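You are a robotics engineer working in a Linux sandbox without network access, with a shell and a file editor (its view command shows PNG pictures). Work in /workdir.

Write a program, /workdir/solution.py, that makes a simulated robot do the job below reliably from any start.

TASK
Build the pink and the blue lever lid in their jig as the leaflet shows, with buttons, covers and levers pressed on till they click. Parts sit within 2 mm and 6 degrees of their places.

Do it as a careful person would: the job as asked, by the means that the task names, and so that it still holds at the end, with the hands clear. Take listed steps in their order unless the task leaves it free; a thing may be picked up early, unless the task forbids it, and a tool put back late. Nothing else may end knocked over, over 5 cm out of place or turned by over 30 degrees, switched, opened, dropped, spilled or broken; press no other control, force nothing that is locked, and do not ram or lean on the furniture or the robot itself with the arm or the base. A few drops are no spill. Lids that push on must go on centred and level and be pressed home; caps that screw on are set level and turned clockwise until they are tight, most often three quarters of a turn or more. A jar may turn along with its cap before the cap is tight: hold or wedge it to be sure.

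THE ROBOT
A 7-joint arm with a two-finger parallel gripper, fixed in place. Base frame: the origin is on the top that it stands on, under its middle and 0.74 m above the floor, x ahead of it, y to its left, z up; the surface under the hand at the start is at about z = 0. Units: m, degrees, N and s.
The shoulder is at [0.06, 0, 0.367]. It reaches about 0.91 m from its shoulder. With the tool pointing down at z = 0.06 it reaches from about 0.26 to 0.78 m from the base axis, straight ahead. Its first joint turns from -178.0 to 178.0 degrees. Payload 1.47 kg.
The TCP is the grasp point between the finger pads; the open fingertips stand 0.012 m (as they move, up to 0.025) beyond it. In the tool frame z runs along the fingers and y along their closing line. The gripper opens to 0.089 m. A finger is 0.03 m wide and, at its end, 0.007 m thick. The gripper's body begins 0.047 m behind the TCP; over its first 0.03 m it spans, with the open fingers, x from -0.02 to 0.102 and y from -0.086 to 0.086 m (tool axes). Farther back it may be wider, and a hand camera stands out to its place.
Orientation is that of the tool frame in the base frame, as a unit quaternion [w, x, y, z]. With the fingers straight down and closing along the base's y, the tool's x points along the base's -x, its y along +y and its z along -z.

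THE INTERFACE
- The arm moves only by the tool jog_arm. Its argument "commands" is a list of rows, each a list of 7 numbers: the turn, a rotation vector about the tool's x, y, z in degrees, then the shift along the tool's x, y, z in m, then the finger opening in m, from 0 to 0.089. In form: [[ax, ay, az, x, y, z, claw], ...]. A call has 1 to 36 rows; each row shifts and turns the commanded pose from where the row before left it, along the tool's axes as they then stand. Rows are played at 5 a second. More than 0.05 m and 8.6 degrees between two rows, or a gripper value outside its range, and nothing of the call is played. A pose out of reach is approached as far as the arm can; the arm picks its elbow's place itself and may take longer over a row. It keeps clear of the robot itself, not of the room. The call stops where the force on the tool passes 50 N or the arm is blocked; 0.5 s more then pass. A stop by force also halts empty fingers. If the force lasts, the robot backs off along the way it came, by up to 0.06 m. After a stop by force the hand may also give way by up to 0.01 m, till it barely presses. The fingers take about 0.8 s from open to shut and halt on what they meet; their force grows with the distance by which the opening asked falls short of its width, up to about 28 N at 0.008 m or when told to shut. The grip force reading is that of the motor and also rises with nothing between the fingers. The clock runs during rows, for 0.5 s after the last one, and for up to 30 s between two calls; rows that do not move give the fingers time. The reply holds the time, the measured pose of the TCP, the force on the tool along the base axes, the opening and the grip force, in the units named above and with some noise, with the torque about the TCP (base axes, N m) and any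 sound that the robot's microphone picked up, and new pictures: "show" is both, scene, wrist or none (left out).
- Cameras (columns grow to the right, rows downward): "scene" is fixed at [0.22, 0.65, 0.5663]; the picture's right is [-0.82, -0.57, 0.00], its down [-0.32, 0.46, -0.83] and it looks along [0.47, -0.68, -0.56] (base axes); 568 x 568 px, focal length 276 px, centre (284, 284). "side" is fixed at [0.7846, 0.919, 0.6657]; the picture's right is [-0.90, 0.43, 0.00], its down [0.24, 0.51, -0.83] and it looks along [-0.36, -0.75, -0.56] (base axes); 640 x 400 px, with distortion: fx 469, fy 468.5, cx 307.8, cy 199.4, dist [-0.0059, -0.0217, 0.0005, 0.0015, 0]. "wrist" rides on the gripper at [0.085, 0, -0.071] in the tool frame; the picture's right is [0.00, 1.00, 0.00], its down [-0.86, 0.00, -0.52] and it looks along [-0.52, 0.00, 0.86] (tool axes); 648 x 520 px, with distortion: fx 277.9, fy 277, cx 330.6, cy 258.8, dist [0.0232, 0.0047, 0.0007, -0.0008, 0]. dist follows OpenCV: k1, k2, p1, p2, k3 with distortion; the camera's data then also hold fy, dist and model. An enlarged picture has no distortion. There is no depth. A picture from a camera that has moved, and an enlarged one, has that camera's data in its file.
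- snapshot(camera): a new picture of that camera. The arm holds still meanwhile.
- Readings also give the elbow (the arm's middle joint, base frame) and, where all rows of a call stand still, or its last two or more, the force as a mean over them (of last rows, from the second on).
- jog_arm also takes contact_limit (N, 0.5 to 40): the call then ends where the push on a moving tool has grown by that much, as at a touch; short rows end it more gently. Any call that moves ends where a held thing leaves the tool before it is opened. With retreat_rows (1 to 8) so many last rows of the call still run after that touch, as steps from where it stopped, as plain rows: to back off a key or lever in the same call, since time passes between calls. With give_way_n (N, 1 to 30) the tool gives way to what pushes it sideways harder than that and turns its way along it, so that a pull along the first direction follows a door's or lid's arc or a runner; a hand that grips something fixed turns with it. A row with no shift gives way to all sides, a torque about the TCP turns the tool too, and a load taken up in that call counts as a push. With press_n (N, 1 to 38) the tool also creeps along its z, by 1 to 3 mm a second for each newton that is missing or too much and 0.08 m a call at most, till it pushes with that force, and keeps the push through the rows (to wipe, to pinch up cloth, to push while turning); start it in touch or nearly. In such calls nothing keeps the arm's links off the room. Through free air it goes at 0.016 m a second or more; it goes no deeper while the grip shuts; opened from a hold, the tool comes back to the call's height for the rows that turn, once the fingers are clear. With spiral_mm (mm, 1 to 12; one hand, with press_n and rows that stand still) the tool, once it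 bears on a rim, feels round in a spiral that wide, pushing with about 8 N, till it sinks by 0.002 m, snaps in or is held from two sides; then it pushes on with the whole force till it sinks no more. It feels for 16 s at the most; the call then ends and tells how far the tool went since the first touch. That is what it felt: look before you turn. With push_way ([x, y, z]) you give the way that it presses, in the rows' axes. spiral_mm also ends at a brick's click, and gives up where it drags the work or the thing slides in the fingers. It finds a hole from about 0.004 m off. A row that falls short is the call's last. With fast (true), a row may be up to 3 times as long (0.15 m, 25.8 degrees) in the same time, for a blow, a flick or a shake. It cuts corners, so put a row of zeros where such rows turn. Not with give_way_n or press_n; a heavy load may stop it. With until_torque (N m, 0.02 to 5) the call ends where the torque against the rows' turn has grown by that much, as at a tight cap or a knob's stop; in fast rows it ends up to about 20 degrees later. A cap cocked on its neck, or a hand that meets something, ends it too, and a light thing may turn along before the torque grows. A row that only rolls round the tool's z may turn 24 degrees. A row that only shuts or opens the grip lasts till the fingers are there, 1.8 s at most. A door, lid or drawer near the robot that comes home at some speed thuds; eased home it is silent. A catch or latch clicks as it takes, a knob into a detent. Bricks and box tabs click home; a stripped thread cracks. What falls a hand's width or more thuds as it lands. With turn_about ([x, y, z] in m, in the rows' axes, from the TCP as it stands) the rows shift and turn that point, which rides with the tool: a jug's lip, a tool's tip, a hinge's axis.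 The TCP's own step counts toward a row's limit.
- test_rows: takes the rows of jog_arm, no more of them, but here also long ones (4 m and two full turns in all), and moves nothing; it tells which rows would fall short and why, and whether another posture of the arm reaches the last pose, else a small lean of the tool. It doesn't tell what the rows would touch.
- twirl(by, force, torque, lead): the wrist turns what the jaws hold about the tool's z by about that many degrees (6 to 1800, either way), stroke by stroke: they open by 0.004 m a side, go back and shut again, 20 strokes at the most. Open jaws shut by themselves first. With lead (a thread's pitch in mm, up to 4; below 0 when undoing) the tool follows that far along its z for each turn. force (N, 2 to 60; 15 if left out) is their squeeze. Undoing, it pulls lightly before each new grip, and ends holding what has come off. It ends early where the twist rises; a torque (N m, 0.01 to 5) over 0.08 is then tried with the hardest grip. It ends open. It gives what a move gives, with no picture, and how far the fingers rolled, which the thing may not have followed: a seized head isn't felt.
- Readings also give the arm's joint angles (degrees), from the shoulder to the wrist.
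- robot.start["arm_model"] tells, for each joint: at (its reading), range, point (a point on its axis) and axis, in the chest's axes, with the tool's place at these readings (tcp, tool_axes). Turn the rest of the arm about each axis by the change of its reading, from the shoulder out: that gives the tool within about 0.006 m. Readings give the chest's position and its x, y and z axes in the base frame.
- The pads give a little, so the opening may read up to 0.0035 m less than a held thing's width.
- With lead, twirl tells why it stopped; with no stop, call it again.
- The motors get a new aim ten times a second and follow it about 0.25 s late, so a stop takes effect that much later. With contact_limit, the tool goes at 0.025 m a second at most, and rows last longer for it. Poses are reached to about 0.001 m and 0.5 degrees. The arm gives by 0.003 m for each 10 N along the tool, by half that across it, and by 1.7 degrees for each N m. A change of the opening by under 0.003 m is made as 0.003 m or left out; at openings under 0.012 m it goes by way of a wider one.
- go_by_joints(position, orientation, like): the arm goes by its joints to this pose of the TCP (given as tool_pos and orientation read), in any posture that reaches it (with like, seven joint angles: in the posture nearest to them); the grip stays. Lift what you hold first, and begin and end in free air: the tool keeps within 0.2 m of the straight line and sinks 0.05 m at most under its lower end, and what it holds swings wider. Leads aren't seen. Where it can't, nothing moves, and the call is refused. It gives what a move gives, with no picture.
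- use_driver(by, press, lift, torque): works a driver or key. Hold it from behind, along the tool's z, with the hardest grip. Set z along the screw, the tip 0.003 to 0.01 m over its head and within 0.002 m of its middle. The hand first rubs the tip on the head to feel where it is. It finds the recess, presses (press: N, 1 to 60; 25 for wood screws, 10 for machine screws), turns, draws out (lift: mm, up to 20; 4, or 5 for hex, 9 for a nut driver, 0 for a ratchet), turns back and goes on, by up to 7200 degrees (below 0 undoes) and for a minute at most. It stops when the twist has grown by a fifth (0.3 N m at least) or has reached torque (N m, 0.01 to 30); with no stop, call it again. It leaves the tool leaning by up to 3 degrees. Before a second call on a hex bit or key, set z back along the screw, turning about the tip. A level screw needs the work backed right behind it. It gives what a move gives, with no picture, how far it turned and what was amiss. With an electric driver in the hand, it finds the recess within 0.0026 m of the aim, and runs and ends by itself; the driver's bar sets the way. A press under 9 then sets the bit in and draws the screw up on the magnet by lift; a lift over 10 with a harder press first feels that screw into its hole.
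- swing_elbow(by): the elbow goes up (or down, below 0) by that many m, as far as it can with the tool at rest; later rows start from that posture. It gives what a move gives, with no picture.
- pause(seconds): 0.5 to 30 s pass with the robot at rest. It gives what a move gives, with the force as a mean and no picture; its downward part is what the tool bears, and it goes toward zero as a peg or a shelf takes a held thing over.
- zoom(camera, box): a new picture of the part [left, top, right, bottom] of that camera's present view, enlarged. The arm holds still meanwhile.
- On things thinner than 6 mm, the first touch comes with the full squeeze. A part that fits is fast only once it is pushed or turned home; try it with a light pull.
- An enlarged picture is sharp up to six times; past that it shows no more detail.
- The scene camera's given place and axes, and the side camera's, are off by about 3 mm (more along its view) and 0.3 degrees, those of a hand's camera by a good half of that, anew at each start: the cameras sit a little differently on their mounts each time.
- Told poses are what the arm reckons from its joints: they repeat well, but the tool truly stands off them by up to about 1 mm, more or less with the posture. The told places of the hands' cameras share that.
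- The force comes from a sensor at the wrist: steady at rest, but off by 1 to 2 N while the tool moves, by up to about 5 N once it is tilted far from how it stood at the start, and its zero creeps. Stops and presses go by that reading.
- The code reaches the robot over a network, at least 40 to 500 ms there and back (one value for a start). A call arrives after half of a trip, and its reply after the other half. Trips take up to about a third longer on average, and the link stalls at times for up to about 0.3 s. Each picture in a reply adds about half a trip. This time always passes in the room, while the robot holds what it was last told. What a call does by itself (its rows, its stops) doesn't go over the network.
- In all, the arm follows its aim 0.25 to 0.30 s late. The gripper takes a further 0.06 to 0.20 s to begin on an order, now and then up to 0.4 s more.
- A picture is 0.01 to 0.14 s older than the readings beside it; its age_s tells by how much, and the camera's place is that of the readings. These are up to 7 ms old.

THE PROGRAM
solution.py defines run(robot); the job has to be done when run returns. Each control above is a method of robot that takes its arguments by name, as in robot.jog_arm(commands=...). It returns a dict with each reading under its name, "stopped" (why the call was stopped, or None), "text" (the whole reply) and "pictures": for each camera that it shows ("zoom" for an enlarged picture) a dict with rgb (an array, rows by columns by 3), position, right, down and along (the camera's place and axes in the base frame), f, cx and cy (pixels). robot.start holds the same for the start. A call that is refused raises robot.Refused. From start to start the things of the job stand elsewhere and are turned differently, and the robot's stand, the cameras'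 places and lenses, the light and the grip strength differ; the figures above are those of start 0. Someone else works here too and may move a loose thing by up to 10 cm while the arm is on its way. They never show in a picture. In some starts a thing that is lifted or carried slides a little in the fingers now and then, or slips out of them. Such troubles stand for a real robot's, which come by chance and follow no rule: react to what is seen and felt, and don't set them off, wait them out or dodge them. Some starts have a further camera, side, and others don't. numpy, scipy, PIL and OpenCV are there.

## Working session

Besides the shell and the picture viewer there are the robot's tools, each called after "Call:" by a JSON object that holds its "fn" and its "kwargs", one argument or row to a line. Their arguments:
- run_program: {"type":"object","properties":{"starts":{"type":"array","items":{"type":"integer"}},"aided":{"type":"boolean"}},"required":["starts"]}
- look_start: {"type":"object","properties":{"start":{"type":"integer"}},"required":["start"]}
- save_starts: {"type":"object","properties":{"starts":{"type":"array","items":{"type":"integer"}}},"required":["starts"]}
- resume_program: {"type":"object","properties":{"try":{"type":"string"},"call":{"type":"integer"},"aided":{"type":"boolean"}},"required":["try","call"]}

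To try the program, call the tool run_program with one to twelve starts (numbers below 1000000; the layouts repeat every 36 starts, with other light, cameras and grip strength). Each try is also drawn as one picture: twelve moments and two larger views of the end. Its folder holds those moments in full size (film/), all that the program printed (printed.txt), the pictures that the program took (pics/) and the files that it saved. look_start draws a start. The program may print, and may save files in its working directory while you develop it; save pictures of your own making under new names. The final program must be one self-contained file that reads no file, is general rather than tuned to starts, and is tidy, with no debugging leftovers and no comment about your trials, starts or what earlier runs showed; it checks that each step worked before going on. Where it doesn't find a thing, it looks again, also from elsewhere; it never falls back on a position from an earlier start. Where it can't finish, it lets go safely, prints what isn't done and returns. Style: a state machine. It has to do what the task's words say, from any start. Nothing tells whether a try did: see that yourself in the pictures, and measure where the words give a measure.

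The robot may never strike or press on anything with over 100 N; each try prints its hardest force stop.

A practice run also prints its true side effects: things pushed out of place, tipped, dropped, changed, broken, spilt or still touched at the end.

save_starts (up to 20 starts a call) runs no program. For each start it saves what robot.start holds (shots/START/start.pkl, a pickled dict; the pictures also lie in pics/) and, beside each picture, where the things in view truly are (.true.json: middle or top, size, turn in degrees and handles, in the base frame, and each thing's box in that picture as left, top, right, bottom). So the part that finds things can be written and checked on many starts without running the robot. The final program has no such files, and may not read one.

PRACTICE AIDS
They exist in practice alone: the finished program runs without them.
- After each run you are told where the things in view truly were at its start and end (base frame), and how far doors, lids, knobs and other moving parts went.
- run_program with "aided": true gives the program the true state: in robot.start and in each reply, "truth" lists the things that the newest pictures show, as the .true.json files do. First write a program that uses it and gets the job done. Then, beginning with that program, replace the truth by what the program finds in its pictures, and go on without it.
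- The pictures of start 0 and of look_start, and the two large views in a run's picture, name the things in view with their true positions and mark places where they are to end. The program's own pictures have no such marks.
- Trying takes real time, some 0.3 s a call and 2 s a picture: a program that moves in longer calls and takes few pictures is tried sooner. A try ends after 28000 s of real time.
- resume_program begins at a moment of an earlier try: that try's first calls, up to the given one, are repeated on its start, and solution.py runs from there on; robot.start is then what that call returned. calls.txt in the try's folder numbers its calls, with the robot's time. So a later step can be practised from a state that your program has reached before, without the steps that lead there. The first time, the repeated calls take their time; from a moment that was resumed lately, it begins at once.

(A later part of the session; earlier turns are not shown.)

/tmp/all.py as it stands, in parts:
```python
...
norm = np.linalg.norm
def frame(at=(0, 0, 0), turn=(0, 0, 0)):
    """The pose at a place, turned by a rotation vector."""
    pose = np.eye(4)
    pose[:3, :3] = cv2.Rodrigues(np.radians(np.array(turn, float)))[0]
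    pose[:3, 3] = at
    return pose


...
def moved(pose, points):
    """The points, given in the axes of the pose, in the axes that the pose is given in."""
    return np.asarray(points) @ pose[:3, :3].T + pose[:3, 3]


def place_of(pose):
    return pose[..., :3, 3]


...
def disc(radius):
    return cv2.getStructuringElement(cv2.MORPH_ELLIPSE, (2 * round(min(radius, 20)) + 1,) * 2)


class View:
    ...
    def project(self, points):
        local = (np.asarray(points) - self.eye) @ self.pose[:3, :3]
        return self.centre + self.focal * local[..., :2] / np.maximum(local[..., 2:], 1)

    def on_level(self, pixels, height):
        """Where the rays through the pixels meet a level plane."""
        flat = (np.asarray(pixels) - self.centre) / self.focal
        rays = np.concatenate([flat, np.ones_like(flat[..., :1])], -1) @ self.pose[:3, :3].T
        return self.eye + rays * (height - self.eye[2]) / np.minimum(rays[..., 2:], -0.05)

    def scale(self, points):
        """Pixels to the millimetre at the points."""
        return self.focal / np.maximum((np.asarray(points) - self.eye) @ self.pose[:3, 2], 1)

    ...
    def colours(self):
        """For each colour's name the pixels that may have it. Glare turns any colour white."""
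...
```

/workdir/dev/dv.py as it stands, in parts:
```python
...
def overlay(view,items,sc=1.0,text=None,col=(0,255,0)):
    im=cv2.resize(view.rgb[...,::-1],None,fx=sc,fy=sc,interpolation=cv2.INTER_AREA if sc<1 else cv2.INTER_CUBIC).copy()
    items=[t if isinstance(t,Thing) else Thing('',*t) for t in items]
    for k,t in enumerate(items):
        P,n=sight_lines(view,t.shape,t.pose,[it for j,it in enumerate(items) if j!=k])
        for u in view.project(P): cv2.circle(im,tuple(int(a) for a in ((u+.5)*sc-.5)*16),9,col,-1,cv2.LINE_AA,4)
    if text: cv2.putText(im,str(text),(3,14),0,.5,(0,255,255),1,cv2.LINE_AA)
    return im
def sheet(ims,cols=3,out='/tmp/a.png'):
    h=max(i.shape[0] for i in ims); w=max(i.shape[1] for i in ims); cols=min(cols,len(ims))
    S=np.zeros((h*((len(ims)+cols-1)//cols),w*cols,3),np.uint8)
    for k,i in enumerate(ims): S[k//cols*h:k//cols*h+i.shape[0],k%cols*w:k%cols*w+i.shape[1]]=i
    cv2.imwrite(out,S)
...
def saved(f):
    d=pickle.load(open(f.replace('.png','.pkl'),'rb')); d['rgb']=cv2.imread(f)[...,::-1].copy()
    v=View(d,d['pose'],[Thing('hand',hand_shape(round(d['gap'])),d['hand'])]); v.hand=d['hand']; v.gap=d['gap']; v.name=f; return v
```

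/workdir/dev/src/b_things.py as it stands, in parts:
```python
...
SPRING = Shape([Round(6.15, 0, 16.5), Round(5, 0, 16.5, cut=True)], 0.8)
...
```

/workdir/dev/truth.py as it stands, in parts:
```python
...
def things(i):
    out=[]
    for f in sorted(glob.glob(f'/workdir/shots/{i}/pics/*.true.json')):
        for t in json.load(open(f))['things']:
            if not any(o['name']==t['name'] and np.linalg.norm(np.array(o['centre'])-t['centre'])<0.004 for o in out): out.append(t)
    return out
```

```bash
cd /workdir/dev/src; cat h_holding.py i_job.py
```

```text
# ----------------------------------------------------------------- holding

# Where the pads take a part, its width there, how far the fingertips reach below that point, and the headings of
# the closing line, all in the part's axes. A part is built in with its first grip; the other is for turning it over.
Grip = namedtuple("Grip", "centre width reach headings")
ALL_ROUND = range(0, 360, 10)
GRIPS = {"valve": [Grip(34 * Z, 7, 10, ALL_ROUND)],
         "seal": [Grip(7.5 * Z, 14, 3, ALL_ROUND), Grip(1.5 * Z, 34, 3, ALL_ROUND)],
         "stopper": [Grip(18 * Z, 51, 6, ALL_ROUND)],
         "spring": [Grip(10 * Z, 12.5, 4, ALL_ROUND)],
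         "button": [Grip(5.5 * Z, 14, 3, ALL_ROUND)],
         "cover": [Grip(15 * Z, 60, 5, [heading for heading in ALL_ROUND if 40 < heading % 180 < 140])],
         "lever": [Grip(4.6 * Z - 27 * X, 17.8, 2.2, (90, 270)), Grip(2 * Z, 65.8, 5, (0, 180))]}
HOVER = 60

# The hand's pose on the part, the part's pose in the hand, and the opening with which the fingers come down.
Hold = namedtuple("Hold", "pose held grip opening cost")


def hand_turn(heading, lean):
    """The hand pointing down with its closing line along the heading; a lean above zero lifts the camera."""
    return turned(Z, heading + 90) @ turned(X, 180) @ turned(Y, lean)


def hand_at(point, heading, lean, gap, reach):
    """The pose in which the pads meet at the point, with their lowest corner so far below it."""
    sine, cosine = np.sin(np.radians(abs(lean))), np.cos(np.radians(lean))
    inset = min(15, reach / 2 / sine) if lean else 15
    pad = (np.sign(lean) * (inset - 15), 0, fingertip(gap) - (reach - inset * sine) / cosine)
    return frame(point) @ hand_turn(heading, lean) @ frame(np.negative(pad))


def askew(held):
    """By how much a part's axis is off that of the hand."""
    return 180 - tilt_of(held)


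class Planner:
    """Chooses how to take parts and how to put them down."""
    LEANS = (0, 14, -14, 28, -28, 40, 50, 56)

    def __init__(self, pilot):
        self.pilot, self.room = pilot, pilot.room

    def wrist_effort(self, pose):
        return abs(spin_of(pose) - spin_of(self.pilot.arm.aim)) / 90

    def rough_holds(self, part, shunned):
        """The ways to take the part, heeding nothing else in the room."""
        for grip in GRIPS[part.name]:
            centre = moved(part.pose, grip.centre)
            for axis in compass(np.array(grip.headings)) @ part.pose[:3, :3].T:
                if abs(axis[2]) > (0.13 if KINDS[part.name].is_round else 0.55):
                    continue
                levelled = frame(centre, swing(axis, unit(axis * (1, 1, 0)))) @ frame(-centre) @ part.pose
                for lean, (spare, rise) in product(self.LEANS, ((14, 0), (7, 0), (7, 2))):
                    pose = hand_at(centre + Z * rise, heading_of(axis), lean, grip.width, min(grip.reach, centre[2] - 2))
                    if norm(moved(pose, WRIST) - SHOULDER) > 722:
                        continue
                    held = inverse(pose) @ levelled
                    cost = (0.1 * abs(lean) + 0.2 * askew(held) + (14 - spare) / 3 + rise + self.wrist_effort(pose)
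                            + 8 * (grip is not GRIPS[part.name][0]) + 10 * sum(agree(pose, bad, 25, 25) for bad in shunned))
                    yield Hold(pose, held, grip, grip.width + spare, cost)

    def clearance(self, hold, part, but):
        """The least clearance of the hand on its way down to the part."""
        pads = moved(inverse(hold.held), hand_balls(round(hold.opening))[:, :3])
        fingers = moved(inverse(hold.held), hand_balls(round(hold.grip.width) + 3)[:, :3])
        if min(part.shape.distance(pads).min(), part.shape.distance(fingers).min()) < 0.3:
            return -1
        but = [part, self.room.table, *but]
        least = self.pilot.hand_clearance(hold.pose, hold.grip.width, but)
        for back in (0, 20, 40, HOVER):
            if least > 0:
                least = min(least, self.pilot.hand_clearance(backed(hold.pose, back), hold.opening, but))
        return least

    def holds(self, part, shunned=(), but=()):
        """The free holds within the arm's reach, the best first. A tight fit adds to a hold's cost."""
        rough, waiting = sorted(self.rough_holds(part, shunned), key=lambda hold: -hold.cost), []
        while rough or waiting:
            if waiting and not (rough and rough[-1].cost < waiting[-1].cost):
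                hold = waiting.pop()
                if self.pilot.reaches(hold.pose, backed(hold.pose, HOVER)):
                    yield hold
            else:
                hold = rough.pop()
                clearance = self.clearance(hold, part, but)
                if clearance > 0:
                    waiting.append(hold._replace(cost=hold.cost + max(0, 6 - clearance)))
                    waiting.sort(key=lambda hold: -hold.cost)

    def placing(self, name, held, seat):
        """The part's pose, turned about its axis if it is round, in which the hand can bring it to its seat, or None."""
        gap = GRIPS[name][0].width + 7
        seats = [seat @ turned(Z, spin) for spin in (ALL_ROUND if KINDS[name].is_round else [0])]
        for seat in sorted(seats, key=lambda seat: self.wrist_effort(seat @ inverse(held))):
            poses = [raised(seat @ inverse(held), by) for by in (1, 25, 55)]
            if all(self.pilot.hand_clearance(pose, gap) > 0 for pose in poses) and self.pilot.reaches(poses[0], poses[-1]):
                return seat
        return None

    def plan(self, part, seat, shunned):
        """A hold, and whether it lets the part go straight to its seat; else it has to be set down and taken anew."""
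        best = None
        for hold in self.holds(part, shunned):
            best = best or hold
            if seat is None or hold.cost > best.cost + 6:
                break
            if hold.grip is GRIPS[part.name][0] and askew(hold.held) < 17 and self.placing(part.name, hold.held, seat) is not None:
                return hold, True
        return best, False

    def blocker(self, part):
        """A loose part without which this one could be taken, or None."""
        near = [thing for thing in self.room.loose if thing is not part and thing.name in GRIPS
                and norm(thing.middle - part.middle) < 150]
        near.sort(key=lambda thing: norm(thing.middle - part.middle))
        return next((thing for thing in near if next(self.holds(part, but=[thing]), None)), None)

    def restings(self, load, opening, spots):
        """Poses that stand the load on a free spot, as upright as the hand can turn it."""
        lean = np.clip(np.degrees(np.arctan2(load.pose[0, 2], -load.pose[2, 2])), -35, 50)
        spots = spots[abs(norm(spots - PIVOT, axis=1) - 450) < 150]
        for spot in sorted(spots, key=lambda spot: norm(spot - place_of(self.pilot.arm.aim))):
            if self.room.clearance(np.array([[*(spot + 10 * Z), load.shape.radius + 40]]), [self.room.table]) > 0:
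                for spin in sorted((-90, 90, -45, 45), key=lambda spin: (-abs(spin), abs(spin - spin_of(self.pilot.arm.aim)))):
                    turn = hand_turn(heading_of(spot - PIVOT) + spin - 90, lean)
                    low = min(moved(turn, load.corners)[:, 2].min(), moved(turn, hand_balls(round(opening))[:, :3])[:, 2].min() - 1)
                    pose = frame((spot - moved(turn, load.middle)) * (1, 1, 0) - Z * low) @ turn
                    if (all(self.pilot.hand_clearance(backed(pose, back), opening, [self.room.table]) > 8 for back in (0, HOVER))
                            and self.pilot.reaches(pose, backed(pose, HOVER))):
                        yield pose
# --------------------------------------------------------------------- job

# The heights are those of the part's origin over the bench: where it sits in the end, where it is looked at in the
# hand, where it is still free, the most that counts as in, and the lowest that the hand takes it. The part is lined up
# with its base. A part that clicks is pressed at a point of its top.
Stage = namedtuple("Stage", "part base seat hover free inside lowest force pressed_at")
STAGES = (Stage("valve", "jig", 12, 42, 30, 15.5, 9, 6, None),
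          Stage("seal", "valve", 16.3, 72, 62, 22, 14, 6, None),
          Stage("stopper", "jig", 20, 72, 62, 23, 17, 6, None),
          Stage("spring", "stopper", 33.3, 72, 62, 45, 39, 4, None),
          Stage("button", "stopper", 50, 72, 62, 54.5, 47, 5, (0, 0, 11)),
          Stage("cover", "stopper", 38.5, 72, 52, 42, 36, 6, (0, 0, 26.8)),
          Stage("lever", "cover", 61.2, 82, 73.5, 63.8, 59, 2, (29, 0, 3.6)))
NESTS = {"pink": 55, "blue": -55}
LEVER_SHIFT = -20.1


class Job:
    """The state machine. Each state does its share and gives the next state, or raises a Trouble."""
    PATIENCE = 7

    def __init__(self, robot):
        self.robot = robot
        self.arm, self.room = Arm(robot), Room()
        self.pilot, self.eye = Pilot(self.arm, self.room), Eye(robot, self.arm)
        self.planner = Planner(self.pilot)
        self.steps = list(product(STAGES, NESTS))
        self.built = {colour: {} for colour in NESTS}
        self.scout = self.jig = self.part = self.hold = self.last_place = None
        self.direct = False
        self.troubles, self.shunned, self.clicks_before = 0, [], 0

    def run(self):
        state = self.find_bench
        while state:
            note('STATE', state.__name__, *((self.stage.part, self.colour) if self.steps else ()), '%.0f s' % (_tm.time() - _T0))  #dbg
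            try:
                state = state()
            except (Trouble, self.robot.Refused) as trouble:
                print(f"{self.step_name}: {trouble}")
                note('TROUBLE', trouble)  #dbg
                self.troubles += 1
                state = self.recover if self.troubles < self.PATIENCE else self.give_up

    # What the present step is about

    @property
    def stage(self):
        return self.steps[0][0]

    @property
    def colour(self):
        return self.steps[0][1]

    @property
    def step_name(self):
        return f"{self.stage.part} of the {self.colour} lid" if self.steps else "last look"

    @property
    def base(self):
        return self.built[self.colour].get(self.stage.base, self.jig)

    def seat(self):
        """Where the part belongs. The nest's x is the way of the cover's pointer, away from the labels."""
        nest = self.jig.pose @ frame(X * NESTS[self.colour], Z * -90)
        place = place_of(nest if self.base is self.jig else self.base.pose) * (1, 1, 0) + Z * self.stage.seat
        if self.stage.part == "lever":
            return frame(place, Z * heading_of(self.base.pose[:3, 0])) @ frame(X * LEVER_SHIFT)
        return frame(place, Z * heading_of(nest[:3, 0]))

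    def all_found(self):
        def label(name, colour):
            return name, colour if colour in KINDS[name].colours else KINDS[name].colours[0]
        needed = Counter(label(stage.part, colour) for stage, colour in self.steps)
        return not needed - Counter((thing.name, thing.colour) for thing in self.room.loose)

    def is_holding(self):
        return self.pilot.load is not None and -3.8 < self.arm.gap - self.hold.grip.width < 2

    # Getting to know the room

    def find_bench(self):
        found = find_leaflet([View(picture) for picture in self.robot.start["pictures"].values()])
        note('leaflet', show(found.pose), found.support)  #dbg
        leaflet = Thing("leaflet", LEAFLET, found.pose, 8)
        self.room.fixed += [leaflet, Thing("walls", WALLS, found.pose, 10)]
        self.scout = Scout(self.pilot, self.eye, leaflet)
        return self.find_jig

    def find_jig(self):
        """Finds the jig, and from looks at it from several sides also how the camera sits on the hand."""
        self.room.loose = []
        self.scout.search(lambda: self.room.loose, self.scout.spots.mean(0))
        jig = max(self.room.loose, key=lambda thing: thing.weight)
        views, side = [], np.sign(spin_of(self.arm.aim)) or 1
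        for spin in (side * 110, 0, side * -110):
            turn = hand_turn(heading_of(jig.middle - PIVOT) + spin - 90, 0)
            self.pilot.travel(frame(jig.middle + 170 * Z) @ turn @ frame(-20 * X), OPEN)
            views.append(self.eye.look(jig.corners + 8 * CUBE[:, None]))
        pose = max((jig.pose, jig.pose @ frame(10 * Y, 180 * Z)), key=lambda pose: label_contrast(pose, views))
        mounts = [view.pose for view in views]
        found = fit(JIG, pose, views, (4, 4, 0, 0, 0, 2), mount_spread=(2, 2, 3, 0.25, 0.25, 0.25))
        note('jig', show(found.pose), found.support, label_contrast(found.pose, views), show(inverse(mounts[0]) @ views[0].pose))  #dbg
        if found.support < 0.3 or label_contrast(found.pose, views) < 0.1:
            raise Trouble("that is not the jig")
        self.eye.mount = self.eye.mount @ inverse(mounts[0]) @ views[0].pose
        self.jig = Thing("jig", JIG, found.pose, 0.8)
        self.room.fixed.append(self.jig)
        self.room.loose, self.scout.kinds = [], list(KINDS.values())
        return self.choose

    # Taking a part

    def choose(self):
        """Picks the part for this step, or else what is in its way."""
        if not self.all_found():
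            self.scout.search(self.all_found, self.last_place)
        parts = self.room.named(self.stage.part)
        if self.stage.part == "lever":
            parts = [(min if self.colour == "pink" else max)(parts, key=lambda lever: np.mean(lever.tints))]
        elif len(KINDS[self.stage.part].colours) > 1:
            parts = [part for part in parts if part.colour == self.colour]
        parts.sort(key=lambda part: norm(part.middle - self.jig.middle))
        for self.part in parts:
            if self.plan():
                return self.approach
        for part in parts:
            self.part = self.planner.blocker(part)
            if self.part and self.plan():
                return self.approach
        self.last_place = parts[0].middle
        self.room.loose.remove(parts[0])
        raise Trouble("the hand cannot get at it")

    def plan(self):
        wanted = self.part.name == self.stage.part and self.part.colour in (self.colour, *{"pale", "orange", "wire", "red"})
        self.hold, self.direct = self.planner.plan(self.part, self.seat() if wanted else None, self.shunned)
        if self.hold:  #dbg
            note('plan', self.part.name, show(self.part.pose), polar(self.hold.pose), 'open', self.hold.opening, 'cost %.1f' % self.hold.cost, self.direct)  #dbg
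        return self.hold is not None

    def approach(self):
        """Hovers over the part and looks at it, till the hand stands right for what it sees."""
        for _ in range(5):
            self.pilot.travel(backed(self.hold.pose, HOVER), self.hold.opening)
            self.last_place = self.part.middle
            self.part = self.scout.examine(self.part)
            if self.part is None:
                self.shunned.append(self.hold.pose)
                raise Trouble("it is no longer where it was")
            if not self.plan():
                return self.choose
            if agree(self.arm.aim, backed(self.hold.pose, HOVER), 14, 16):
                return self.grasp
        raise Trouble("it looks different from each side")

    def grasp(self):
        arm, hold, part = self.arm, self.hold, self.part
        self.pilot.travel(backed(hold.pose, HOVER), hold.opening)
        if arm.feel(hold.pose, 5, 6) and norm(place_of(arm.pose - hold.pose)) > 1.5:
            self.shunned.append(hold.pose)
            arm.go(backed(arm.aim, HOVER))
            raise Trouble("the fingers met something on their way down")
        arm.grip(0)
        held = inverse(arm.pose) @ hold.pose @ hold.held
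        self.pilot.load = Thing(part.name, part.shape, frame(Y * (hold.held - held)[1, 3]) @ held, colour=part.colour,
                                tints=part.tints)
        note('grasped', arm.gap, show(inverse(hold.pose) @ arm.pose))  #dbg
        if not self.is_holding():
            self.pilot.load = None
            self.shunned.append(hold.pose)
            arm.grip(hold.opening)
            arm.go(backed(arm.aim, HOVER))
            raise Trouble("the fingers did not close on it")
        self.room.loose.remove(part)
        if not arm.go(backed(hold.pose, HOVER)):
            raise Trouble(f"the arm {arm.stopped}")
        return self.carry if self.direct else self.set_down

    def set_down(self):
        """Stands the held part on a free spot of the bench, from where it can be taken in a better way."""
        arm, load, opening = self.arm, self.pilot.load, self.hold.grip.width + 12
        pose = next(self.planner.restings(load, opening, self.scout.spots), None)
        if pose is None:
            raise Trouble("there is no room to set it down")
        self.pilot.travel(backed(pose, 40))
        arm.feel(backed(pose, -2), 3, 6)
        if not self.is_holding():
            raise Trouble("it slipped out of the fingers")
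        arm.grip(opening)
        load.pose, self.pilot.load = arm.pose @ load.pose, None
        self.last_place = load.middle
        self.room.loose.append(load)
        arm.go(backed(arm.aim, HOVER))
        self.scout.examine(load)
        return self.choose

    # Building it in

    def carry(self):
        load = self.pilot.load
        seat = self.planner.placing(load.name, load.pose, raised(self.seat(), max(0, self.stage.lowest - self.stage.seat)))
        if seat is None:
            return self.set_down
        self.pilot.travel(raised(seat, self.stage.hover - seat[2, 3]) @ inverse(load.pose))
        return self.insert

    def line_up(self):
        """Measures the held part and its base in one picture. Gives the hand's pose that seats the part."""
        arm, load, base = self.arm, self.pilot.load, self.base
        held = Thing(load.name, load.shape, arm.pose @ load.pose)
        nest = place_of(self.seat()) * (1, 1, 0) + 33 * compass(np.arange(0, 360, 30))
        view = self.eye.look(np.vstack([held.corners, nest + 20 * Z, nest + Z * self.stage.seat]))
        if not self.is_holding():
            raise Trouble("it slipped out of the fingers")
        flat = not KINDS[load.name].is_round
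        pivot = self.hold.grip.centre
        found = fit(load.shape, held.pose, [view], (1, 0.4, 1, 0.5, 2, 0.7 * flat), axes=arm.pose, pivot=pivot)
        wide = fit(load.shape, held.pose, [view], (3, 0.4, 4, 0.5, 8, 0.7 * flat), axes=arm.pose, pivot=pivot)
        note('held', *(f'{(moved(inverse(arm.pose) @ f.pose, pivot) - moved(load.pose, pivot)).round(1)} {turn_of(inverse(arm.pose) @ f.pose @ inverse(load.pose))} {f.support:.2f};' for f in (found, wide)))  #dbg
        found = wide if wide.support > found.support + 0.06 else found
        held.pose, load.pose = found.pose, inverse(arm.pose) @ found.pose
        turn = 1.5 * (base.name == "cover")
        seen = fit(base.shape, base.pose, [view], (0.8, 0.8, 0, 0, 0, turn), [held, *self.room.screens(base)])
        note('base', base.name, (place_of(seen.pose) - place_of(base.pose)).round(1), turn_of(inverse(base.pose) @ seen.pose), '%.2f' % seen.support)  #dbg
        if seen.support > 0.25:
            base.pose = seen.pose
        seat = self.seat()
        if not flat:
            seat = frame(place_of(seat), swing(held.pose[:3, 2], Z)) @ frame(turn=turn_of(held.pose))
        return seat @ inverse(load.pose)

    def insert(self):
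        """Lowers the part by feel; where it stalls on a rim, it is tried a little to the side."""
        arm, stage = self.arm, self.stage
        if stage.part == "lever":
            shifts = [(0, y, 0) for y in (0, 0, 0.6, -0.6, 1.1, -1.1)] + [(-1, y, 0) for y in (0, 0.6, -0.6, 1.2, -1.2)]
        else:
            shifts = [0 * X, 0 * X, *compass(np.arange(0, 720, 144)), *2 * compass(np.arange(0, 1080, 135))]
        self.clicks_before = arm.clicks
        for number, shift in enumerate(shifts):
            if number < 2 or stage.part == "lever":
                seated = self.line_up()
            goal = frame(self.seat()[:3, :3] @ shift) @ seated
            start = raised(goal, stage.free - stage.seat)
            if not arm.go(start):
                raise Trouble(f"the arm {arm.stopped}")
            arm.centre(start, 0.3 if stage.part == "lever" else 0.5)
            arm.feel(raised(arm.aim, stage.lowest - stage.free), stage.force)
            height = (arm.pose @ self.pilot.load.pose)[2, 3]
            note('insert', number, 'height %.1f' % height, 'off', show(inverse(self.seat()) @ arm.pose @ self.pilot.load.pose)[:3])  #dbg
            if not self.is_holding():
                raise Trouble("it slipped out of the fingers")
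            if height < stage.inside:
                return self.release
            arm.go(raised(start, 2))
        raise Trouble("it does not go in")

    def release(self):
        """Lets go, and sees whether the part sits in its place."""
        arm, load, stage = self.arm, self.pilot.load, self.stage
        arm.grip(self.hold.grip.width + 7)
        self.pilot.load = None
        arm.go(raised(arm.aim, 50))
        seat = self.seat()
        self.part = Thing(load.name, load.shape, seat, 0.8, load.colour)
        self.last_place = self.part.middle
        view = self.eye.look(self.part.corners + 12 * CUBE[:, None])
        flat = not KINDS[load.name].is_round
        tip = 4 if load.name == "lever" else 0.5
        found = fit(load.shape, seat, [view], (1, 1, 0.5, 0.5, tip, 2 * flat), self.room.screens(), axes=seat)
        note('seated', show(inverse(seat) @ found.pose), '%.2f %d' % found[1:])  #dbg
        if found.support < 0.15:
            raise Trouble("it is not in its place")
        self.part.pose = frame(place_of(found.pose) * (1, 1, 0) + Z * stage.seat, Z * heading_of(found.pose[:3, 0]))
        self.built[self.colour][load.name] = self.part
        self.room.fixed.append(self.part)
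        return self.press if stage.pressed_at and arm.clicks == self.clicks_before else self.next_step

    def press(self):
        """Presses with the shut fingers, harder and harder, till the part clicks."""
        arm, part = self.arm, self.part
        headings = ALL_ROUND if KINDS[part.name].is_round else heading_of(part.pose[:3, 0]) + np.array([0, 180])
        poses = [hand_at(moved(part.pose, self.stage.pressed_at), heading, 0, 0, 0) for heading in headings]
        touch = min((pose for pose in poses if abs(spin_of(pose)) < 150), key=self.planner.wrist_effort)
        self.pilot.travel(raised(touch, 20), 0)
        arm.centre(touch, 0.8)
        idle = arm.force[2]
        arm.feel(raised(arm.aim, -26), 3)
        for _ in range(16):
            if arm.clicks > self.clicks_before or arm.force[2] - idle > 45 or not arm.play([raised(arm.aim, -1.3)]):
                break
        note('pressed', arm.clicks - self.clicks_before, 'force %.1f' % (arm.force[2] - idle), show(inverse(touch) @ arm.pose)[:3])  #dbg
        arm.go(raised(touch, 35))
        if arm.clicks == self.clicks_before:
            raise Trouble("it did not click")
        return self.next_step

    def next_step(self):
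        self.steps.pop(0)
        self.troubles, self.shunned = 0, []
        return self.choose if self.steps else self.finish

    # Ending, and getting out of trouble

    def finish(self):
        self.pilot.travel(raised(self.arm.aim, 100), OPEN)
        self.eye.look(self.jig.corners + 40 * Z)  #dbg
        print("Both lids are built.")

    def recover(self):
        """Finds out how things stand and goes on from there."""
        arm = self.arm
        arm.rest()
        if self.jig is None:
            return self.find_jig
        if not self.steps:
            return self.finish
        if self.stage.part in self.built[self.colour]:
            return self.press
        if self.is_holding():
            return self.set_down
        if self.pilot.load:
            self.pilot.load, self.last_place = None, place_of(arm.pose)
        return self.choose

    def give_up(self):
        print("Not done:", ", ".join(f"{stage.part} of the {colour} lid" for stage, colour in self.steps))


def run(robot):
    Job(robot).run()
```

```bash
cd /workdir/dev; cat dv.py mont.py truth.py t10.py; ls; ls ../runs | tail -30; ls ../shots/0 ../shots/0/pics
```

```text
import json,glob,sys,pickle,time,os
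_src=''.join(open(f).read() for f in sorted(glob.glob('/workdir/dev/src/*.py')))
exec(compile(_src,'/tmp/all.py','exec')); open('/tmp/all.py','w').write(_src)
np.set_printoptions(precision=2,suppress=True,linewidth=200)
def picture(f):
    j=json.load(open(f.replace('.png','.json'))); j['rgb']=cv2.imread(f)[...,::-1].copy()
    return j
def load(f,mount=SAME):
    v=View(picture(f)); v.told=v.pose; v.pose=v.pose@mount; return v
def overlay(view,items,sc=1.0,text=None,col=(0,255,0)):
    im=cv2.resize(view.rgb[...,::-1],None,fx=sc,fy=sc,interpolation=cv2.INTER_AREA if sc<1 else cv2.INTER_CUBIC).copy()
    items=[t if isinstance(t,Thing) else Thing('',*t) for t in items]
    for k,t in enumerate(items):
        P,n=sight_lines(view,t.shape,t.pose,[it for j,it in enumerate(items) if j!=k])
        for u in view.project(P): cv2.circle(im,tuple(int(a) for a in ((u+.5)*sc-.5)*16),9,col,-1,cv2.LINE_AA,4)
    if text: cv2.putText(im,str(text),(3,14),0,.5,(0,255,255),1,cv2.LINE_AA)
    return im
def sheet(ims,cols=3,out='/tmp/a.png'):
    h=max(i.shape[0] for i in ims); w=max(i.shape[1] for i in ims); cols=min(cols,len(ims))
    S=np.zeros((h*((len(ims)+cols-1)//cols),w*cols,3),np.uint8)
    for k,i in enumerate(ims): S[k//cols*h:k//cols*h+i.shape[0],k%cols*w:k%cols*w+i.shape[1]]=i
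    cv2.imwrite(out,S)
def show(T): return np.r_[place_of(T),turn_of(T)].round(2)
CAM=np.eye(4); CAM[:3,:3]=Rotation.from_matrix(np.array([[0,1,0],[-0.8563,0,-0.5165],[-0.5165,0,0.8563]]).T).as_matrix(); CAM[:3,3]=(85,0,-71)
def hand_of(v): return v.told@inverse(CAM)
def trace(*a): pass
def start(i): return pickle.load(open(f'/workdir/shots/{i}/start.pkl','rb'))
class Dummy:
    class Refused(Exception): pass
    def __init__(s,i): s.start=start(i)
def saved(f):
    d=pickle.load(open(f.replace('.png','.pkl'),'rb')); d['rgb']=cv2.imread(f)[...,::-1].copy()
    v=View(d,d['pose'],[Thing('hand',hand_shape(round(d['gap'])),d['hand'])]); v.hand=d['hand']; v.gap=d['gap']; v.name=f; return v
import sys
from PIL import Image, ImageDraw
def mont(files,cols=3,w=None,out='/tmp/a.png',lab=True):
    ims=[Image.open(f).convert('RGB') for f in files]
    w=w or max(i.width for i in ims)
    ims=[i.resize((w,int(i.height*w/i.width)),Image.LANCZOS) for i in ims]
    h=max(i.height for i in ims)
    W=Image.new('RGB',(w*min(cols,len(ims)),h*((len(ims)+cols-1)//cols)))
    for k,(m,f) in enumerate(zip(ims,files)):
        if lab: ImageDraw.Draw(m).text((3,3),'/'.join(f.split('/')[-3::2]),fill=(255,255,0))
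        W.paste(m,((k%cols)*w,(k//cols)*h))
    W.save(out)
if __name__=='__main__': mont(sys.argv[3:],int(sys.argv[1]),int(sys.argv[2]))
import json,glob,numpy as np
def things(i):
    out=[]
    for f in sorted(glob.glob(f'/workdir/shots/{i}/pics/*.true.json')):
        for t in json.load(open(f))['things']:
            if not any(o['name']==t['name'] and np.linalg.norm(np.array(o['centre'])-t['centre'])<0.004 for o in out): out.append(t)
    return out
from dv import *
from truth import things
LL=pickle.load(open('leaflets.pkl','rb')); J=pickle.load(open('jigs.pkl','rb'))
for i in map(int,sys.argv[1:]):
    arm=Arm(Dummy(i)); room=Room(); pilot=Pilot(arm,room); pl=Planner(pilot)
    L=LL[i]; L=getattr(L,'pose',L)
    jig=J.get(i,L@frame((0,310,0)))
    room.fixed+=[Thing('leaflet',LEAFLET,L,5),Thing('walls',WALLS,L,10),Thing('jig',JIG,jig,.8)]
    for t in things(i):
        n=t['name'].split()[-1]
        if n in KINDS:
            room.loose.append(Thing(n,KINDS[n].shape,lying(KINDS[n].shape,KINDS[n].lies[0],t['yaw'],np.array(t['centre'])*1000)))
    nest=jig@frame((55,0,0),Z*-90); t0=time.time(); out=[]
    for p in list(room.loose):
        seat=nest@frame({'valve':(0,0,12),'seal':(0,0,16.3),'stopper':(0,0,20),'spring':(0,0,39),'button':(0,0,50),'cover':(0,0,38.5),'lever':(-20,0,61.5)}[p.name])
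        t=time.time(); h,d=pl.plan(p,seat,[])
        if h is None: out.append(f'{p.name} {p.middle.round()} NONE blocker {getattr(pl.blocker(p),"name",None)}')
        elif not d or h.cost>5: out.append(f'{p.name} {p.middle[:2].round()} {"direct" if d else "ASIDE"} lean{askew(h.held):.0f} sp{h.opening-h.grip.width:.0f} c{h.cost:.1f} {time.time()-t:.1f}s')
    print(i,'%.1fs'%(time.time()-t0),*out,sep=' | ')
build.py
dbg.py
dv.py
ed.py
jigs.pkl
leaflets.pkl
lib0.py
lib1.py
meas.py
mont.py
plan.py
src
survey_main.py
t1.py
t10.py
t11.py
t2.py
t3.py
t4.py
t5.py
t6.py
t7.py
t8.py
t9.py
truth.py
tune.py
002_start0
003_start0
004_start0
005_start0
006_start0
007_start0
008_start0
009_start0
010_start2
011_start0
012_start0
013_start0
014_start0
015_start1
015_start10
016_start0
016_start10
016_start13
016_start2
016_start3
016_start4
017_start0
017_start2
../shots/0:
pics
start.pkl

../shots/0/pics:
000_scene.json
000_scene.png
000_scene.true.json
000_side.json
000_side.png
000_side.true.json
000_wrist.json
000_wrist.png
000_wrist.true.json
```

```bash
cd /workdir/runs/017_start2; grep -v '^   t' log.txt | awk '/STATE choose spring/{f=1} /STATE choose button/{f=0} f' | cut -c1-220 | head -90
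```

```text
STATE choose spring pink 334 s
plan spring [ 363.7 -115.5    0.     0.     0.     0. ] [-20.9 325.9  33.8  -4.6 -13.2 160.9] open 26.5 cost 4.3 True
STATE approach spring pink 340 s
   view 42
  seen doubts
TROUBLE it is no longer where it was
STATE recover spring pink 347 s
STATE choose spring pink 347 s
   view 43
  seen cover blue [ 308.8 -267.7   -0.     0.     0.   143.1] (3335, 0.93, 1.0, 0.69) w1.4 (old); lever pale [ 260.7 -326.7    4.4   -2.1   -3.1  -42.9] (1120, 0.99, 1.0, 0.67) w1.4; rest black [ 260.4 -315.2    0.     0
plan spring [ 364.3 -114.7    0.     0.     0.     0. ] [-20.8 325.5  33.8 -13.1  -5.  110.8] open 26.5 cost 4.6 True
STATE approach spring pink 360 s
   view 44
  seen spring wire [ 363.2 -113.1    0.     0.     0.     0. ] (111, 0.45, 1.0, 0.42) w4.0; doubts
plan spring [ 363.2 -113.1    0.     0.     0.     0. ] [-20.6 324.   33.8 -13.1  -4.9 110.6] open 26.5 cost 4.3 True
STATE grasp spring pink 373 s
grasped 12.4 [ 0.5  0.1  0.8 -0.2  0.  -0.1]
STATE carry spring pink 379 s
STATE insert spring pink 383 s
   view 45
held [ 0.3 -0.3  0.6] [-0.   0.3  0. ] 0.42; [-2.6 -0.1  2.2] [-0.3 -7.4 -0. ] 0.55;
base stopper [-0.2  0.7  0. ] [0. 0. 0.] 0.68
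insert 0 height 56.8 off [-0.  -0.  23.5]
   view 46
held [-0.1  0.3  0.1] [-0.  -0.7 -0.2] 0.55; [-2.1  0.2  1.8] [-0.2 -2.9 -0.2] 0.54;
base stopper [-0.  -0.3  0. ] [0. 0. 0.] 0.64
insert 1 height 56.9 off [ 0.2 -0.1 23.6]
insert 2 height 43.0 off [ 1.4 -0.1  9.7]
STATE release spring pink 409 s
   view 47
seated [ 0.8  0.3 -0.1 -0.   0.   0. ] 0.45 108
STATE next_step spring pink 413 s
STATE choose spring blue 413 s
plan spring [567.9 -28.9   0.    0.    0.    0. ] [ -3.2 508.3  33.8  12.9   5.5 113.2] open 26.5 cost 4.2 True
STATE approach spring blue 418 s
   view 48
  seen doubts [569. -34.] [566. -25.]
TROUBLE it is no longer where it was
STATE recover spring blue 424 s
STATE choose spring blue 425 s
   view 49
  seen button red [609.6  73.3   0.    0.    0.    0. ] (212, 0.91, 1.0, 0.75) w1.6; spring wire [568.6 -29.9   0.    0.    0.    0. ] (113, 0.57, 1.0, 0.43) w1.5; doubts [472. 130.] [757.   5.] [683. 108.]
plan spring [568.6 -29.9   0.    0.    0.    0. ] [ -3.3 508.6  33.8   6.3  12.5 153.3] open 26.5 cost 4.2 True
STATE approach spring blue 436 s
   view 50
  seen doubts [567. -30.]
TROUBLE it is no longer where it was
STATE recover spring blue 443 s
STATE choose spring blue 444 s
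   view 51
  seen button red [609.2  73.3   0.    0.    0.    0. ] (210, 0.9, 1.0, 0.73) w1.6; spring wire [568.1 -29.9   0.    0.    0.    0. ] (128, 0.65, 1.0, 0.48) w1.5; doubts [472. 131.] [758.   9.] [683. 108.]
plan spring [568.1 -29.9   0.    0.    0.    0. ] [ -3.4 509.9  33.8  -6.3 -12.5 153.4] open 26.5 cost 4.2 True
STATE approach spring blue 453 s
   view 52
  seen spring wire [566.3 -28.8   0.    0.    0.    0. ] (126, 0.51, 1.0, 0.42) w4.0; doubts
plan spring [566.3 -28.8   0.    0.    0.    0. ] [ -3.3 508.   33.8  -6.3 -12.5 153.3] open 26.5 cost 4.2 True
STATE grasp spring blue 463 s
grasped 12.4 [-0.8 -0.1  0.3 -0.1 -0.  -0.1]
STATE carry spring blue 469 s
STATE insert spring blue 472 s
   view 53
held [ 1.3 -0.4  0.1] [-0.   0.   0.1] 0.42; [ 1.2 -0.3  0.1] [0.2 3.4 0.1] 0.43;
base stopper [-0.3  0.1  0. ] [0. 0. 0.] 0.62
insert 0 height 39.0 off [-0.4  0.2  5.7]
STATE release spring blue 481 s
   view 54
seated [ 1.2 -0.4 -0.1  0.1 -0.2  0. ] 0.43 108
STATE next_step spring blue 484 s
```

```bash
cd /workdir/runs/017_start0; grep -v '^   t' log.txt | awk '/STATE choose spring/{f=1} f' | cut -c1-200 | head -60
```

```text
STATE choose spring pink 288 s
plan spring [289.3  47.3   0.    0.    0.    0. ] [ 11.5 233.4  33.8 -10.5   9.3  48.5] open 26.5 cost 4.2 True
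STATE approach spring pink 290 s
   view 33
  seen spring wire [289.7  47.2   0.    0.    0.    0. ] (136, 0.55, 1.0, 0.43) w4.0; doubts [313.  -7.]
plan spring [289.7  47.2   0.    0.    0.    0. ] [ 11.8 235.2  33.8  10.4  -9.3  48.2] open 26.5 cost 4.2 True
   view 34
  seen spring wire [288.7  45.8   0.    0.    0.    0. ] (69, 0.36, 1.0, 0.4) w4.0; doubts [321.  -8.]
plan spring [288.7  45.8   0.    0.    0.    0. ] [ 11.1 232.6  33.8 -10.5   9.2  48.9] open 26.5 cost 4.2 True
   view 35
  seen spring wire [289.3  47.4   0.    0.    0.    0. ] (139, 0.57, 1.0, 0.44) w4.0; doubts [313.  -8.]
plan spring [289.3  47.4   0.    0.    0.    0. ] [ 11.9 234.8  33.8  10.4  -9.3  48.1] open 26.5 cost 4.2 True
   view 36
  seen doubts [320.  -8.] [287.  42.] [291.  50.]
TROUBLE it is no longer where it was
STATE recover spring pink 313 s
STATE choose spring pink 314 s
   view 37
  seen cover blue [325.2 -31.9  -0.    0.    0.  141.4] (3094, 0.83, 1.0, 0.75) w1.6 (old); rest black [ 260.3 -103.1    0.     0.     0.   -45.3] (1318, 0.82, 1.0, 0.4) w1.4; spring wire [289.4  46.6
plan spring [289.4  46.6   0.    0.    0.    0. ] [ 11.5 233.1  33.8   0.4  14.   -1.5] open 26.5 cost 4.2 True
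STATE approach spring pink 325 s
   view 38
  seen spring wire [290.1  46.4   0.    0.    0.    0. ] (48, 0.38, 0.24, 0.43) w0.1; doubts
plan spring [290.1  46.4   0.    0.    0.    0. ] [ 11.4 233.7  33.8   0.3  14.   -1.4] open 26.5 cost 4.2 True
STATE grasp spring pink 333 s
grasped 12.8 [ 0.5 -0.3 -0.5 -0.   0.2  0.1]
STATE carry spring pink 338 s
STATE insert spring pink 340 s
   view 39
held [ 0.4 -0.1  0.2] [-0.2  0.6  0. ] 0.44; [-3.9  0.1  3. ] [ -0.1 -11.6  -0. ] 0.56;
base stopper [0.3 0.  0. ] [ 0.  0. -0.] 0.66
insert 0 height 55.9 off [ 0.   0.2 22.6]
   view 40
held [-0.5  0.1  0.7] [-0.   0.2 -0. ] 0.60; [-0.7  0.   1. ] [ 0.   0.4 -0. ] 0.60;
base stopper [0.1 0.1 0. ] [ 0.  0. -0.] 0.64
insert 1 height 55.1 off [ 0.2  0.8 21.8]
insert 2 height 54.9 off [ 1.2  0.9 21.6]
insert 3 height 55.2 off [-0.4  1.1 21.9]
insert 4 height 55.2 off [ 0.5 -0.2 21.9]
insert 5 height 55.1 off [-0.1  1.8 21.8]
insert 6 height 55.1 off [-0.6 -0.8 21.8]
insert 7 height 55.0 off [ 2.3  0.7 21.7]
insert 8 height 38.3 off [-1.   1.2  5. ]
STATE release spring pink 392 s
   view 41
seated [ 1.8 -0.5  0.  -0.  -0.   0. ] 0.10 85
TROUBLE it is not in its place
STATE recover spring pink 396 s
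STATE choose spring pink 396 s
   view 42
  seen lever pale [466.5  62.5   1.2  -2.8  -5.2 -44. ] (1109, 0.98, 1.0, 0.66) w1.4; button red [484.2 306.9   0.    0.    0.    0. ] (197, 0.94, 1.0, 0.67) w1.7 (old); button red [439.6  21.2   0.  
   view 43
  seen cover blue [325.1 -31.3  -0.    0.    0.  141.6] (3507, 0.88, 1.0, 0.76) w1.5 (old); rest black [ 260.4 -101.8    0.     0.     0.   -44.7] (1144, 0.72, 0.99, 0.37) w1.3; lever pale [103.    6.
   view 44
  seen doubts [ -7. 245.]
   view 45
  seen lever pale [554.6 378.7  -0.3  -3.4  -5.7 -48.4] (1028, 0.94, 1.0, 0.63) w1.4; button red [484.  306.8   0.    0.    0.    0. ] (216, 0.94, 1.0, 0.81) w1.2 (old); doubts [684. 321.]
   view 46
  seen doubts
   view 47
```

```bash
cd /workdir; python3 dev/mont.py 3 600 runs/017_start2/v042.png runs/017_start2/v044.png runs/017_start2/v045.png runs/017_start2/v047.png runs/017_start2/v048.png runs/017_start2/v053.png
```

```text
(no output)
```

View /tmp/a.png

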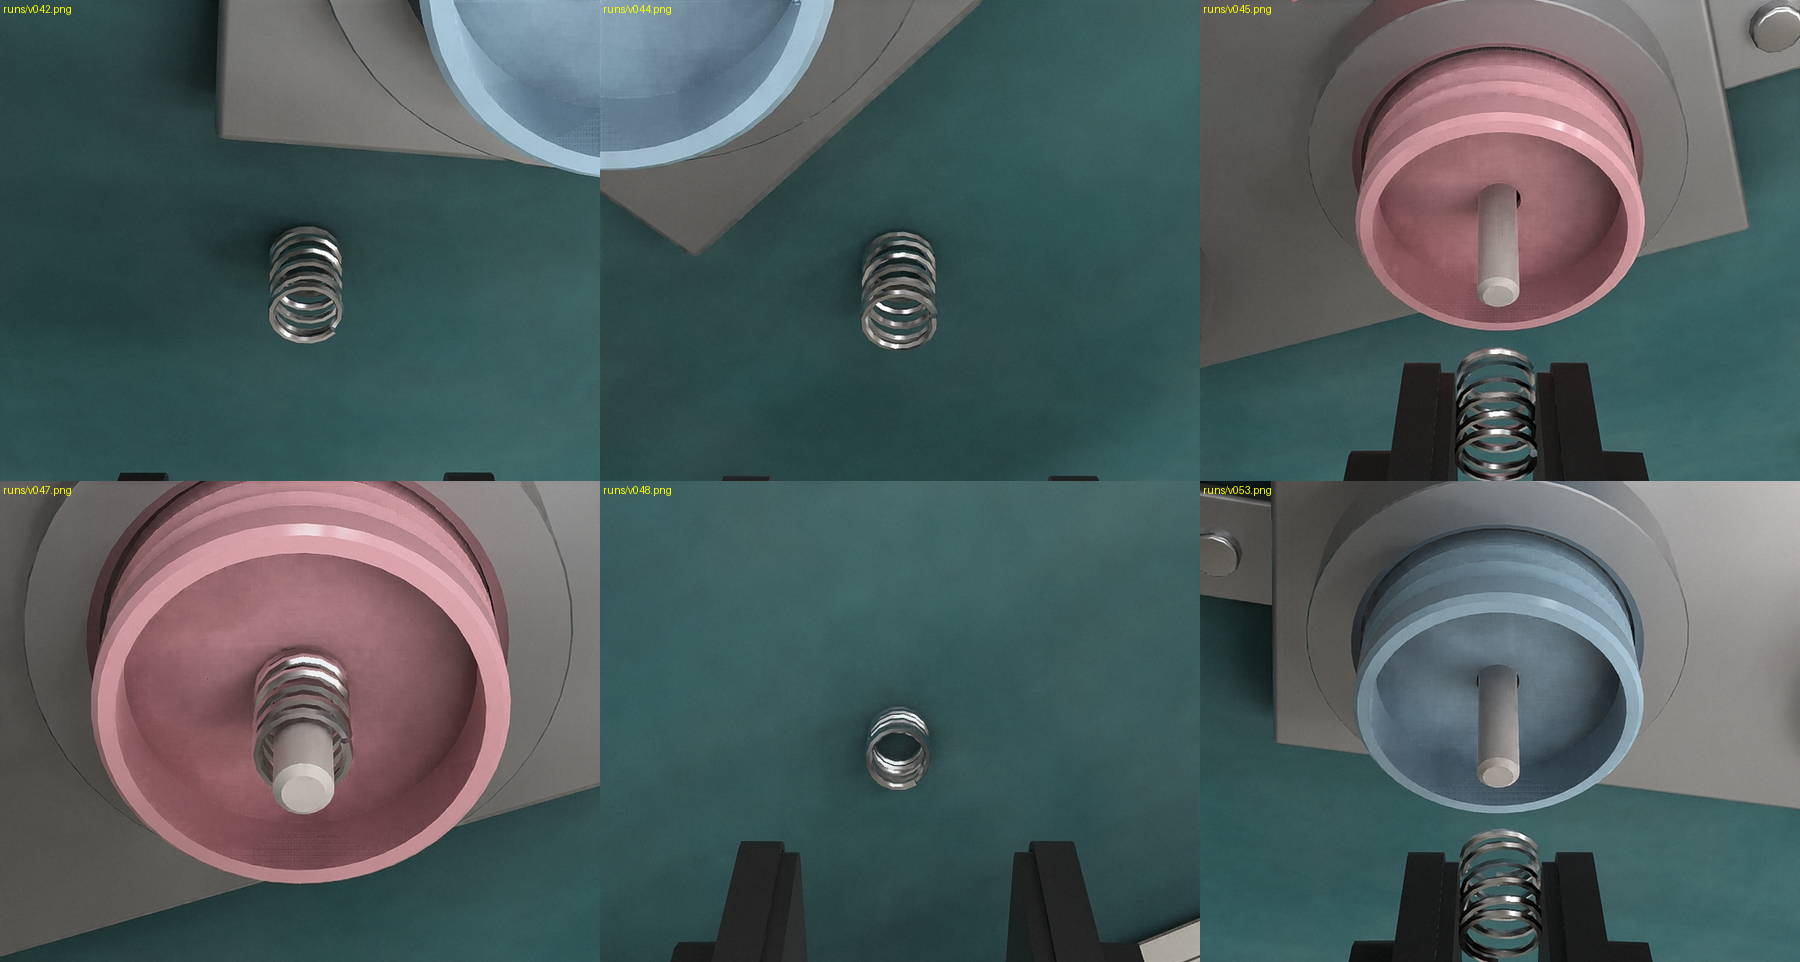

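```bash
cd /workdir/dev; cat > t12.py <<'E'
from dv import *
from truth import things
for i in (0,2):
    for t in things(i):
        if 'spring' in t['name']: print(i,t)
ims=[]
for f,p in (('017_start2/v042',0),('017_start2/v044',0),('017_start2/v048',1),('017_start2/v052',1),('017_start0/v033',0),('017_start0/v036',0)):
    v=saved(f'/workdir/runs/{f}.png'); i=int(f[9])
    S=[t for t in things(i) if 'spring' in t['name']]
    c=v.on_level(v.size/2,8)
    t=min(S,key=lambda t:norm(np.array(t['centre'])*1000-c))
    P=frame(np.array(t['centre'])*1000*(1,1,0))
    im=overlay(v,[(SPRING,P)],3)
    u=(v.project(moved(P,SPRING.middle))*3).astype(int)
    ims.append(im[u[1]-250:u[1]+250,u[0]-250:u[0]+250]); print(v.size,v.scale(c))
sheet(ims,3)
E
python3 t12.py
```

```text
0 {'name': 'valve spring', 'centre': [0.729, 0.387, 0.008], 'size': [0.013, 0.012, 0.016], 'yaw': 50.0, 'tilt': 0, 'foot_top_z': [0.0, 0.017]}
0 {'name': 'valve spring', 'centre': [0.289, 0.047, 0.008], 'size': [0.013, 0.012, 0.016], 'yaw': -4.0, 'tilt': 0, 'foot_top_z': [0.0, 0.017]}
2 {'name': 'valve spring', 'centre': [0.567, -0.03, 0.008], 'size': [0.013, 0.012, 0.016], 'yaw': -35.0, 'tilt': 0, 'foot_top_z': [0.0, 0.017]}
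2 {'name': 'valve spring', 'centre': [0.363, -0.115, 0.008], 'size': [0.013, 0.012, 0.016], 'yaw': 15.0, 'tilt': 0, 'foot_top_z': [0.0, 0.017]}
[648 520] 6.840048835398391
[648 520] 6.9959541887765315
[648 520] 5.713065664709288
[648 520] 6.945142363936313
[648 520] 6.990372852348191
[648 520] 5.610502394080474
```

View /tmp/a.png

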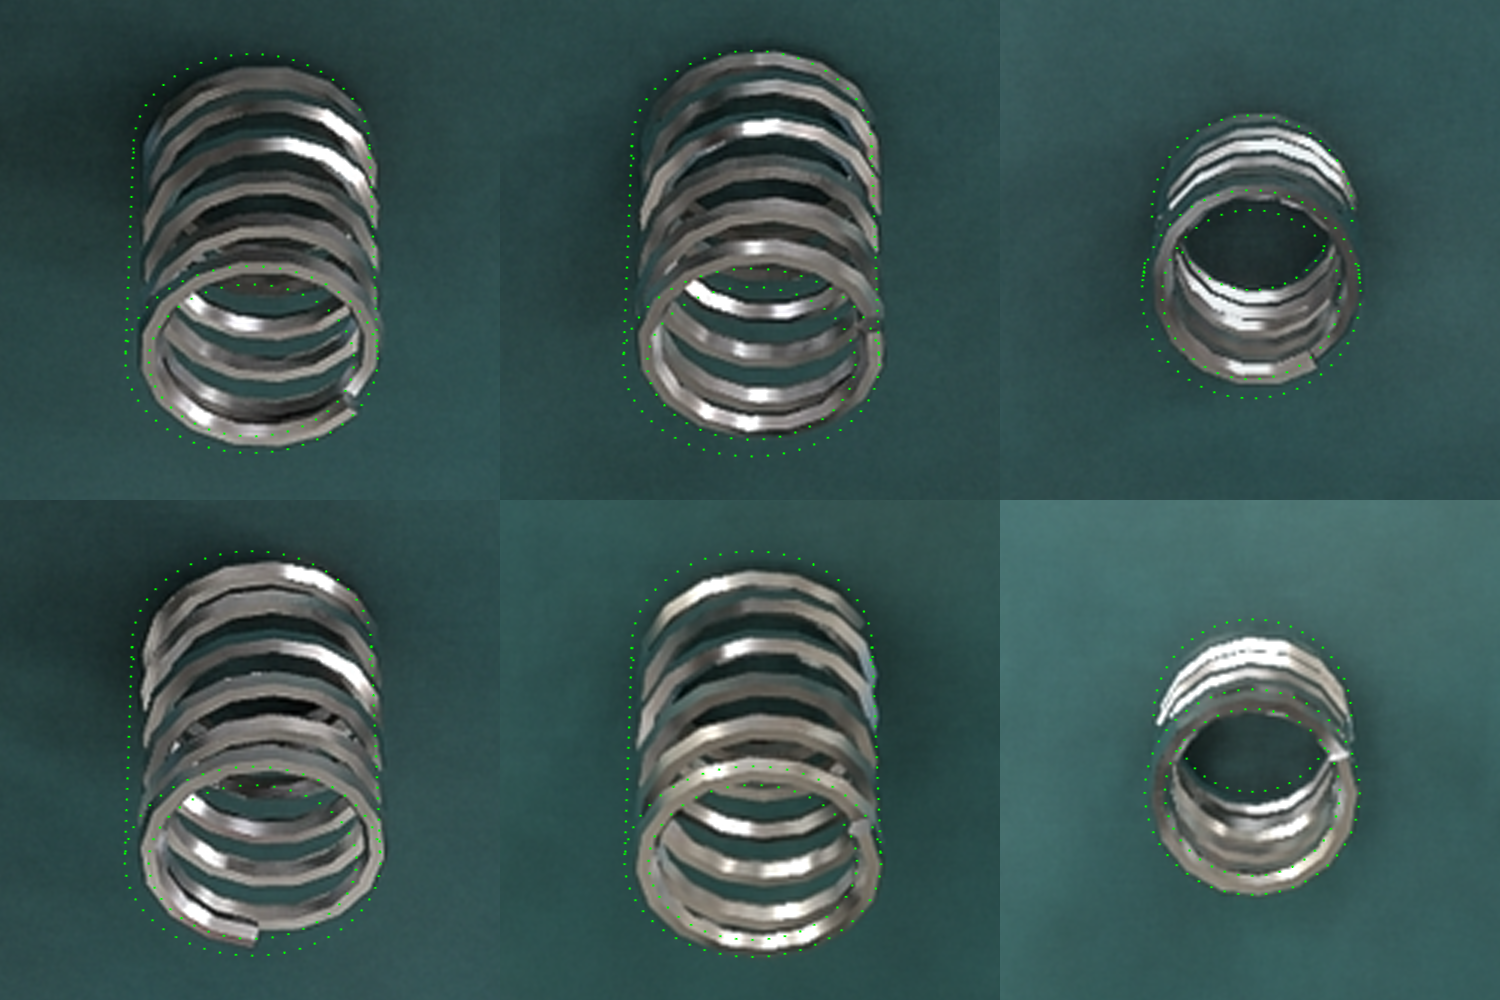

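```bash
cd /workdir/dev; cat > t13.py <<'E'
from dv import *
from truth import things
ims=[]
L=(('017_start2/v042',0),('017_start2/v048',1),('017_start2/v050',1),('017_start0/v034',0),('017_start0/v036',0),('017_start2/v043',0),('017_start2/v049',0),('017_start0/v037',0))
rows=[[],[],[],[],[]]
for f,p in L:
    v=saved(f'/workdir/runs/{f}.png'); i=int(f[9])
    S=[t for t in things(i) if 'spring' in t['name']]
    c=v.on_level(v.size/2,8)
    t=min(S,key=lambda t:norm(np.array(t['centre'])*1000-c))
    P=frame(np.array(t['centre'])*1000*(1,1,0))
    u=v.project(moved(P,SPRING.middle)); s=v.scale(place_of(P))
    def crop(m):
        m=np.uint8(m*255) if m.ndim==2 else m[...,::-1]
        if m.ndim==2: m=np.dstack([m]*3)
        k=220/(30*s)
        return cv2.warpAffine(m,np.array([[k,0,110-k*u[0]],[0,k,110-k*u[1]]]),(220,220))
    a,d=v.slopes; g=np.sqrt((a**2+d**2).sum(-1))
    e=np.clip(g/2-0.7,0,1)
    m=np.maximum(v.covered,cv2.erode(cv2.morphologyEx(e,cv2.MORPH_CLOSE,disc(1.5*s)),disc(1.5)))
    for r,x in zip(rows,(v.rgb,v.covered,v.colours['wire'],e,cv2.morphologyEx(np.float32(m),cv2.MORPH_CLOSE,disc(1.5*s)))): r.append(crop(x))
sheet(sum(rows,[]),len(L))
E
python3 t13.py
```

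```text
(no output)
```

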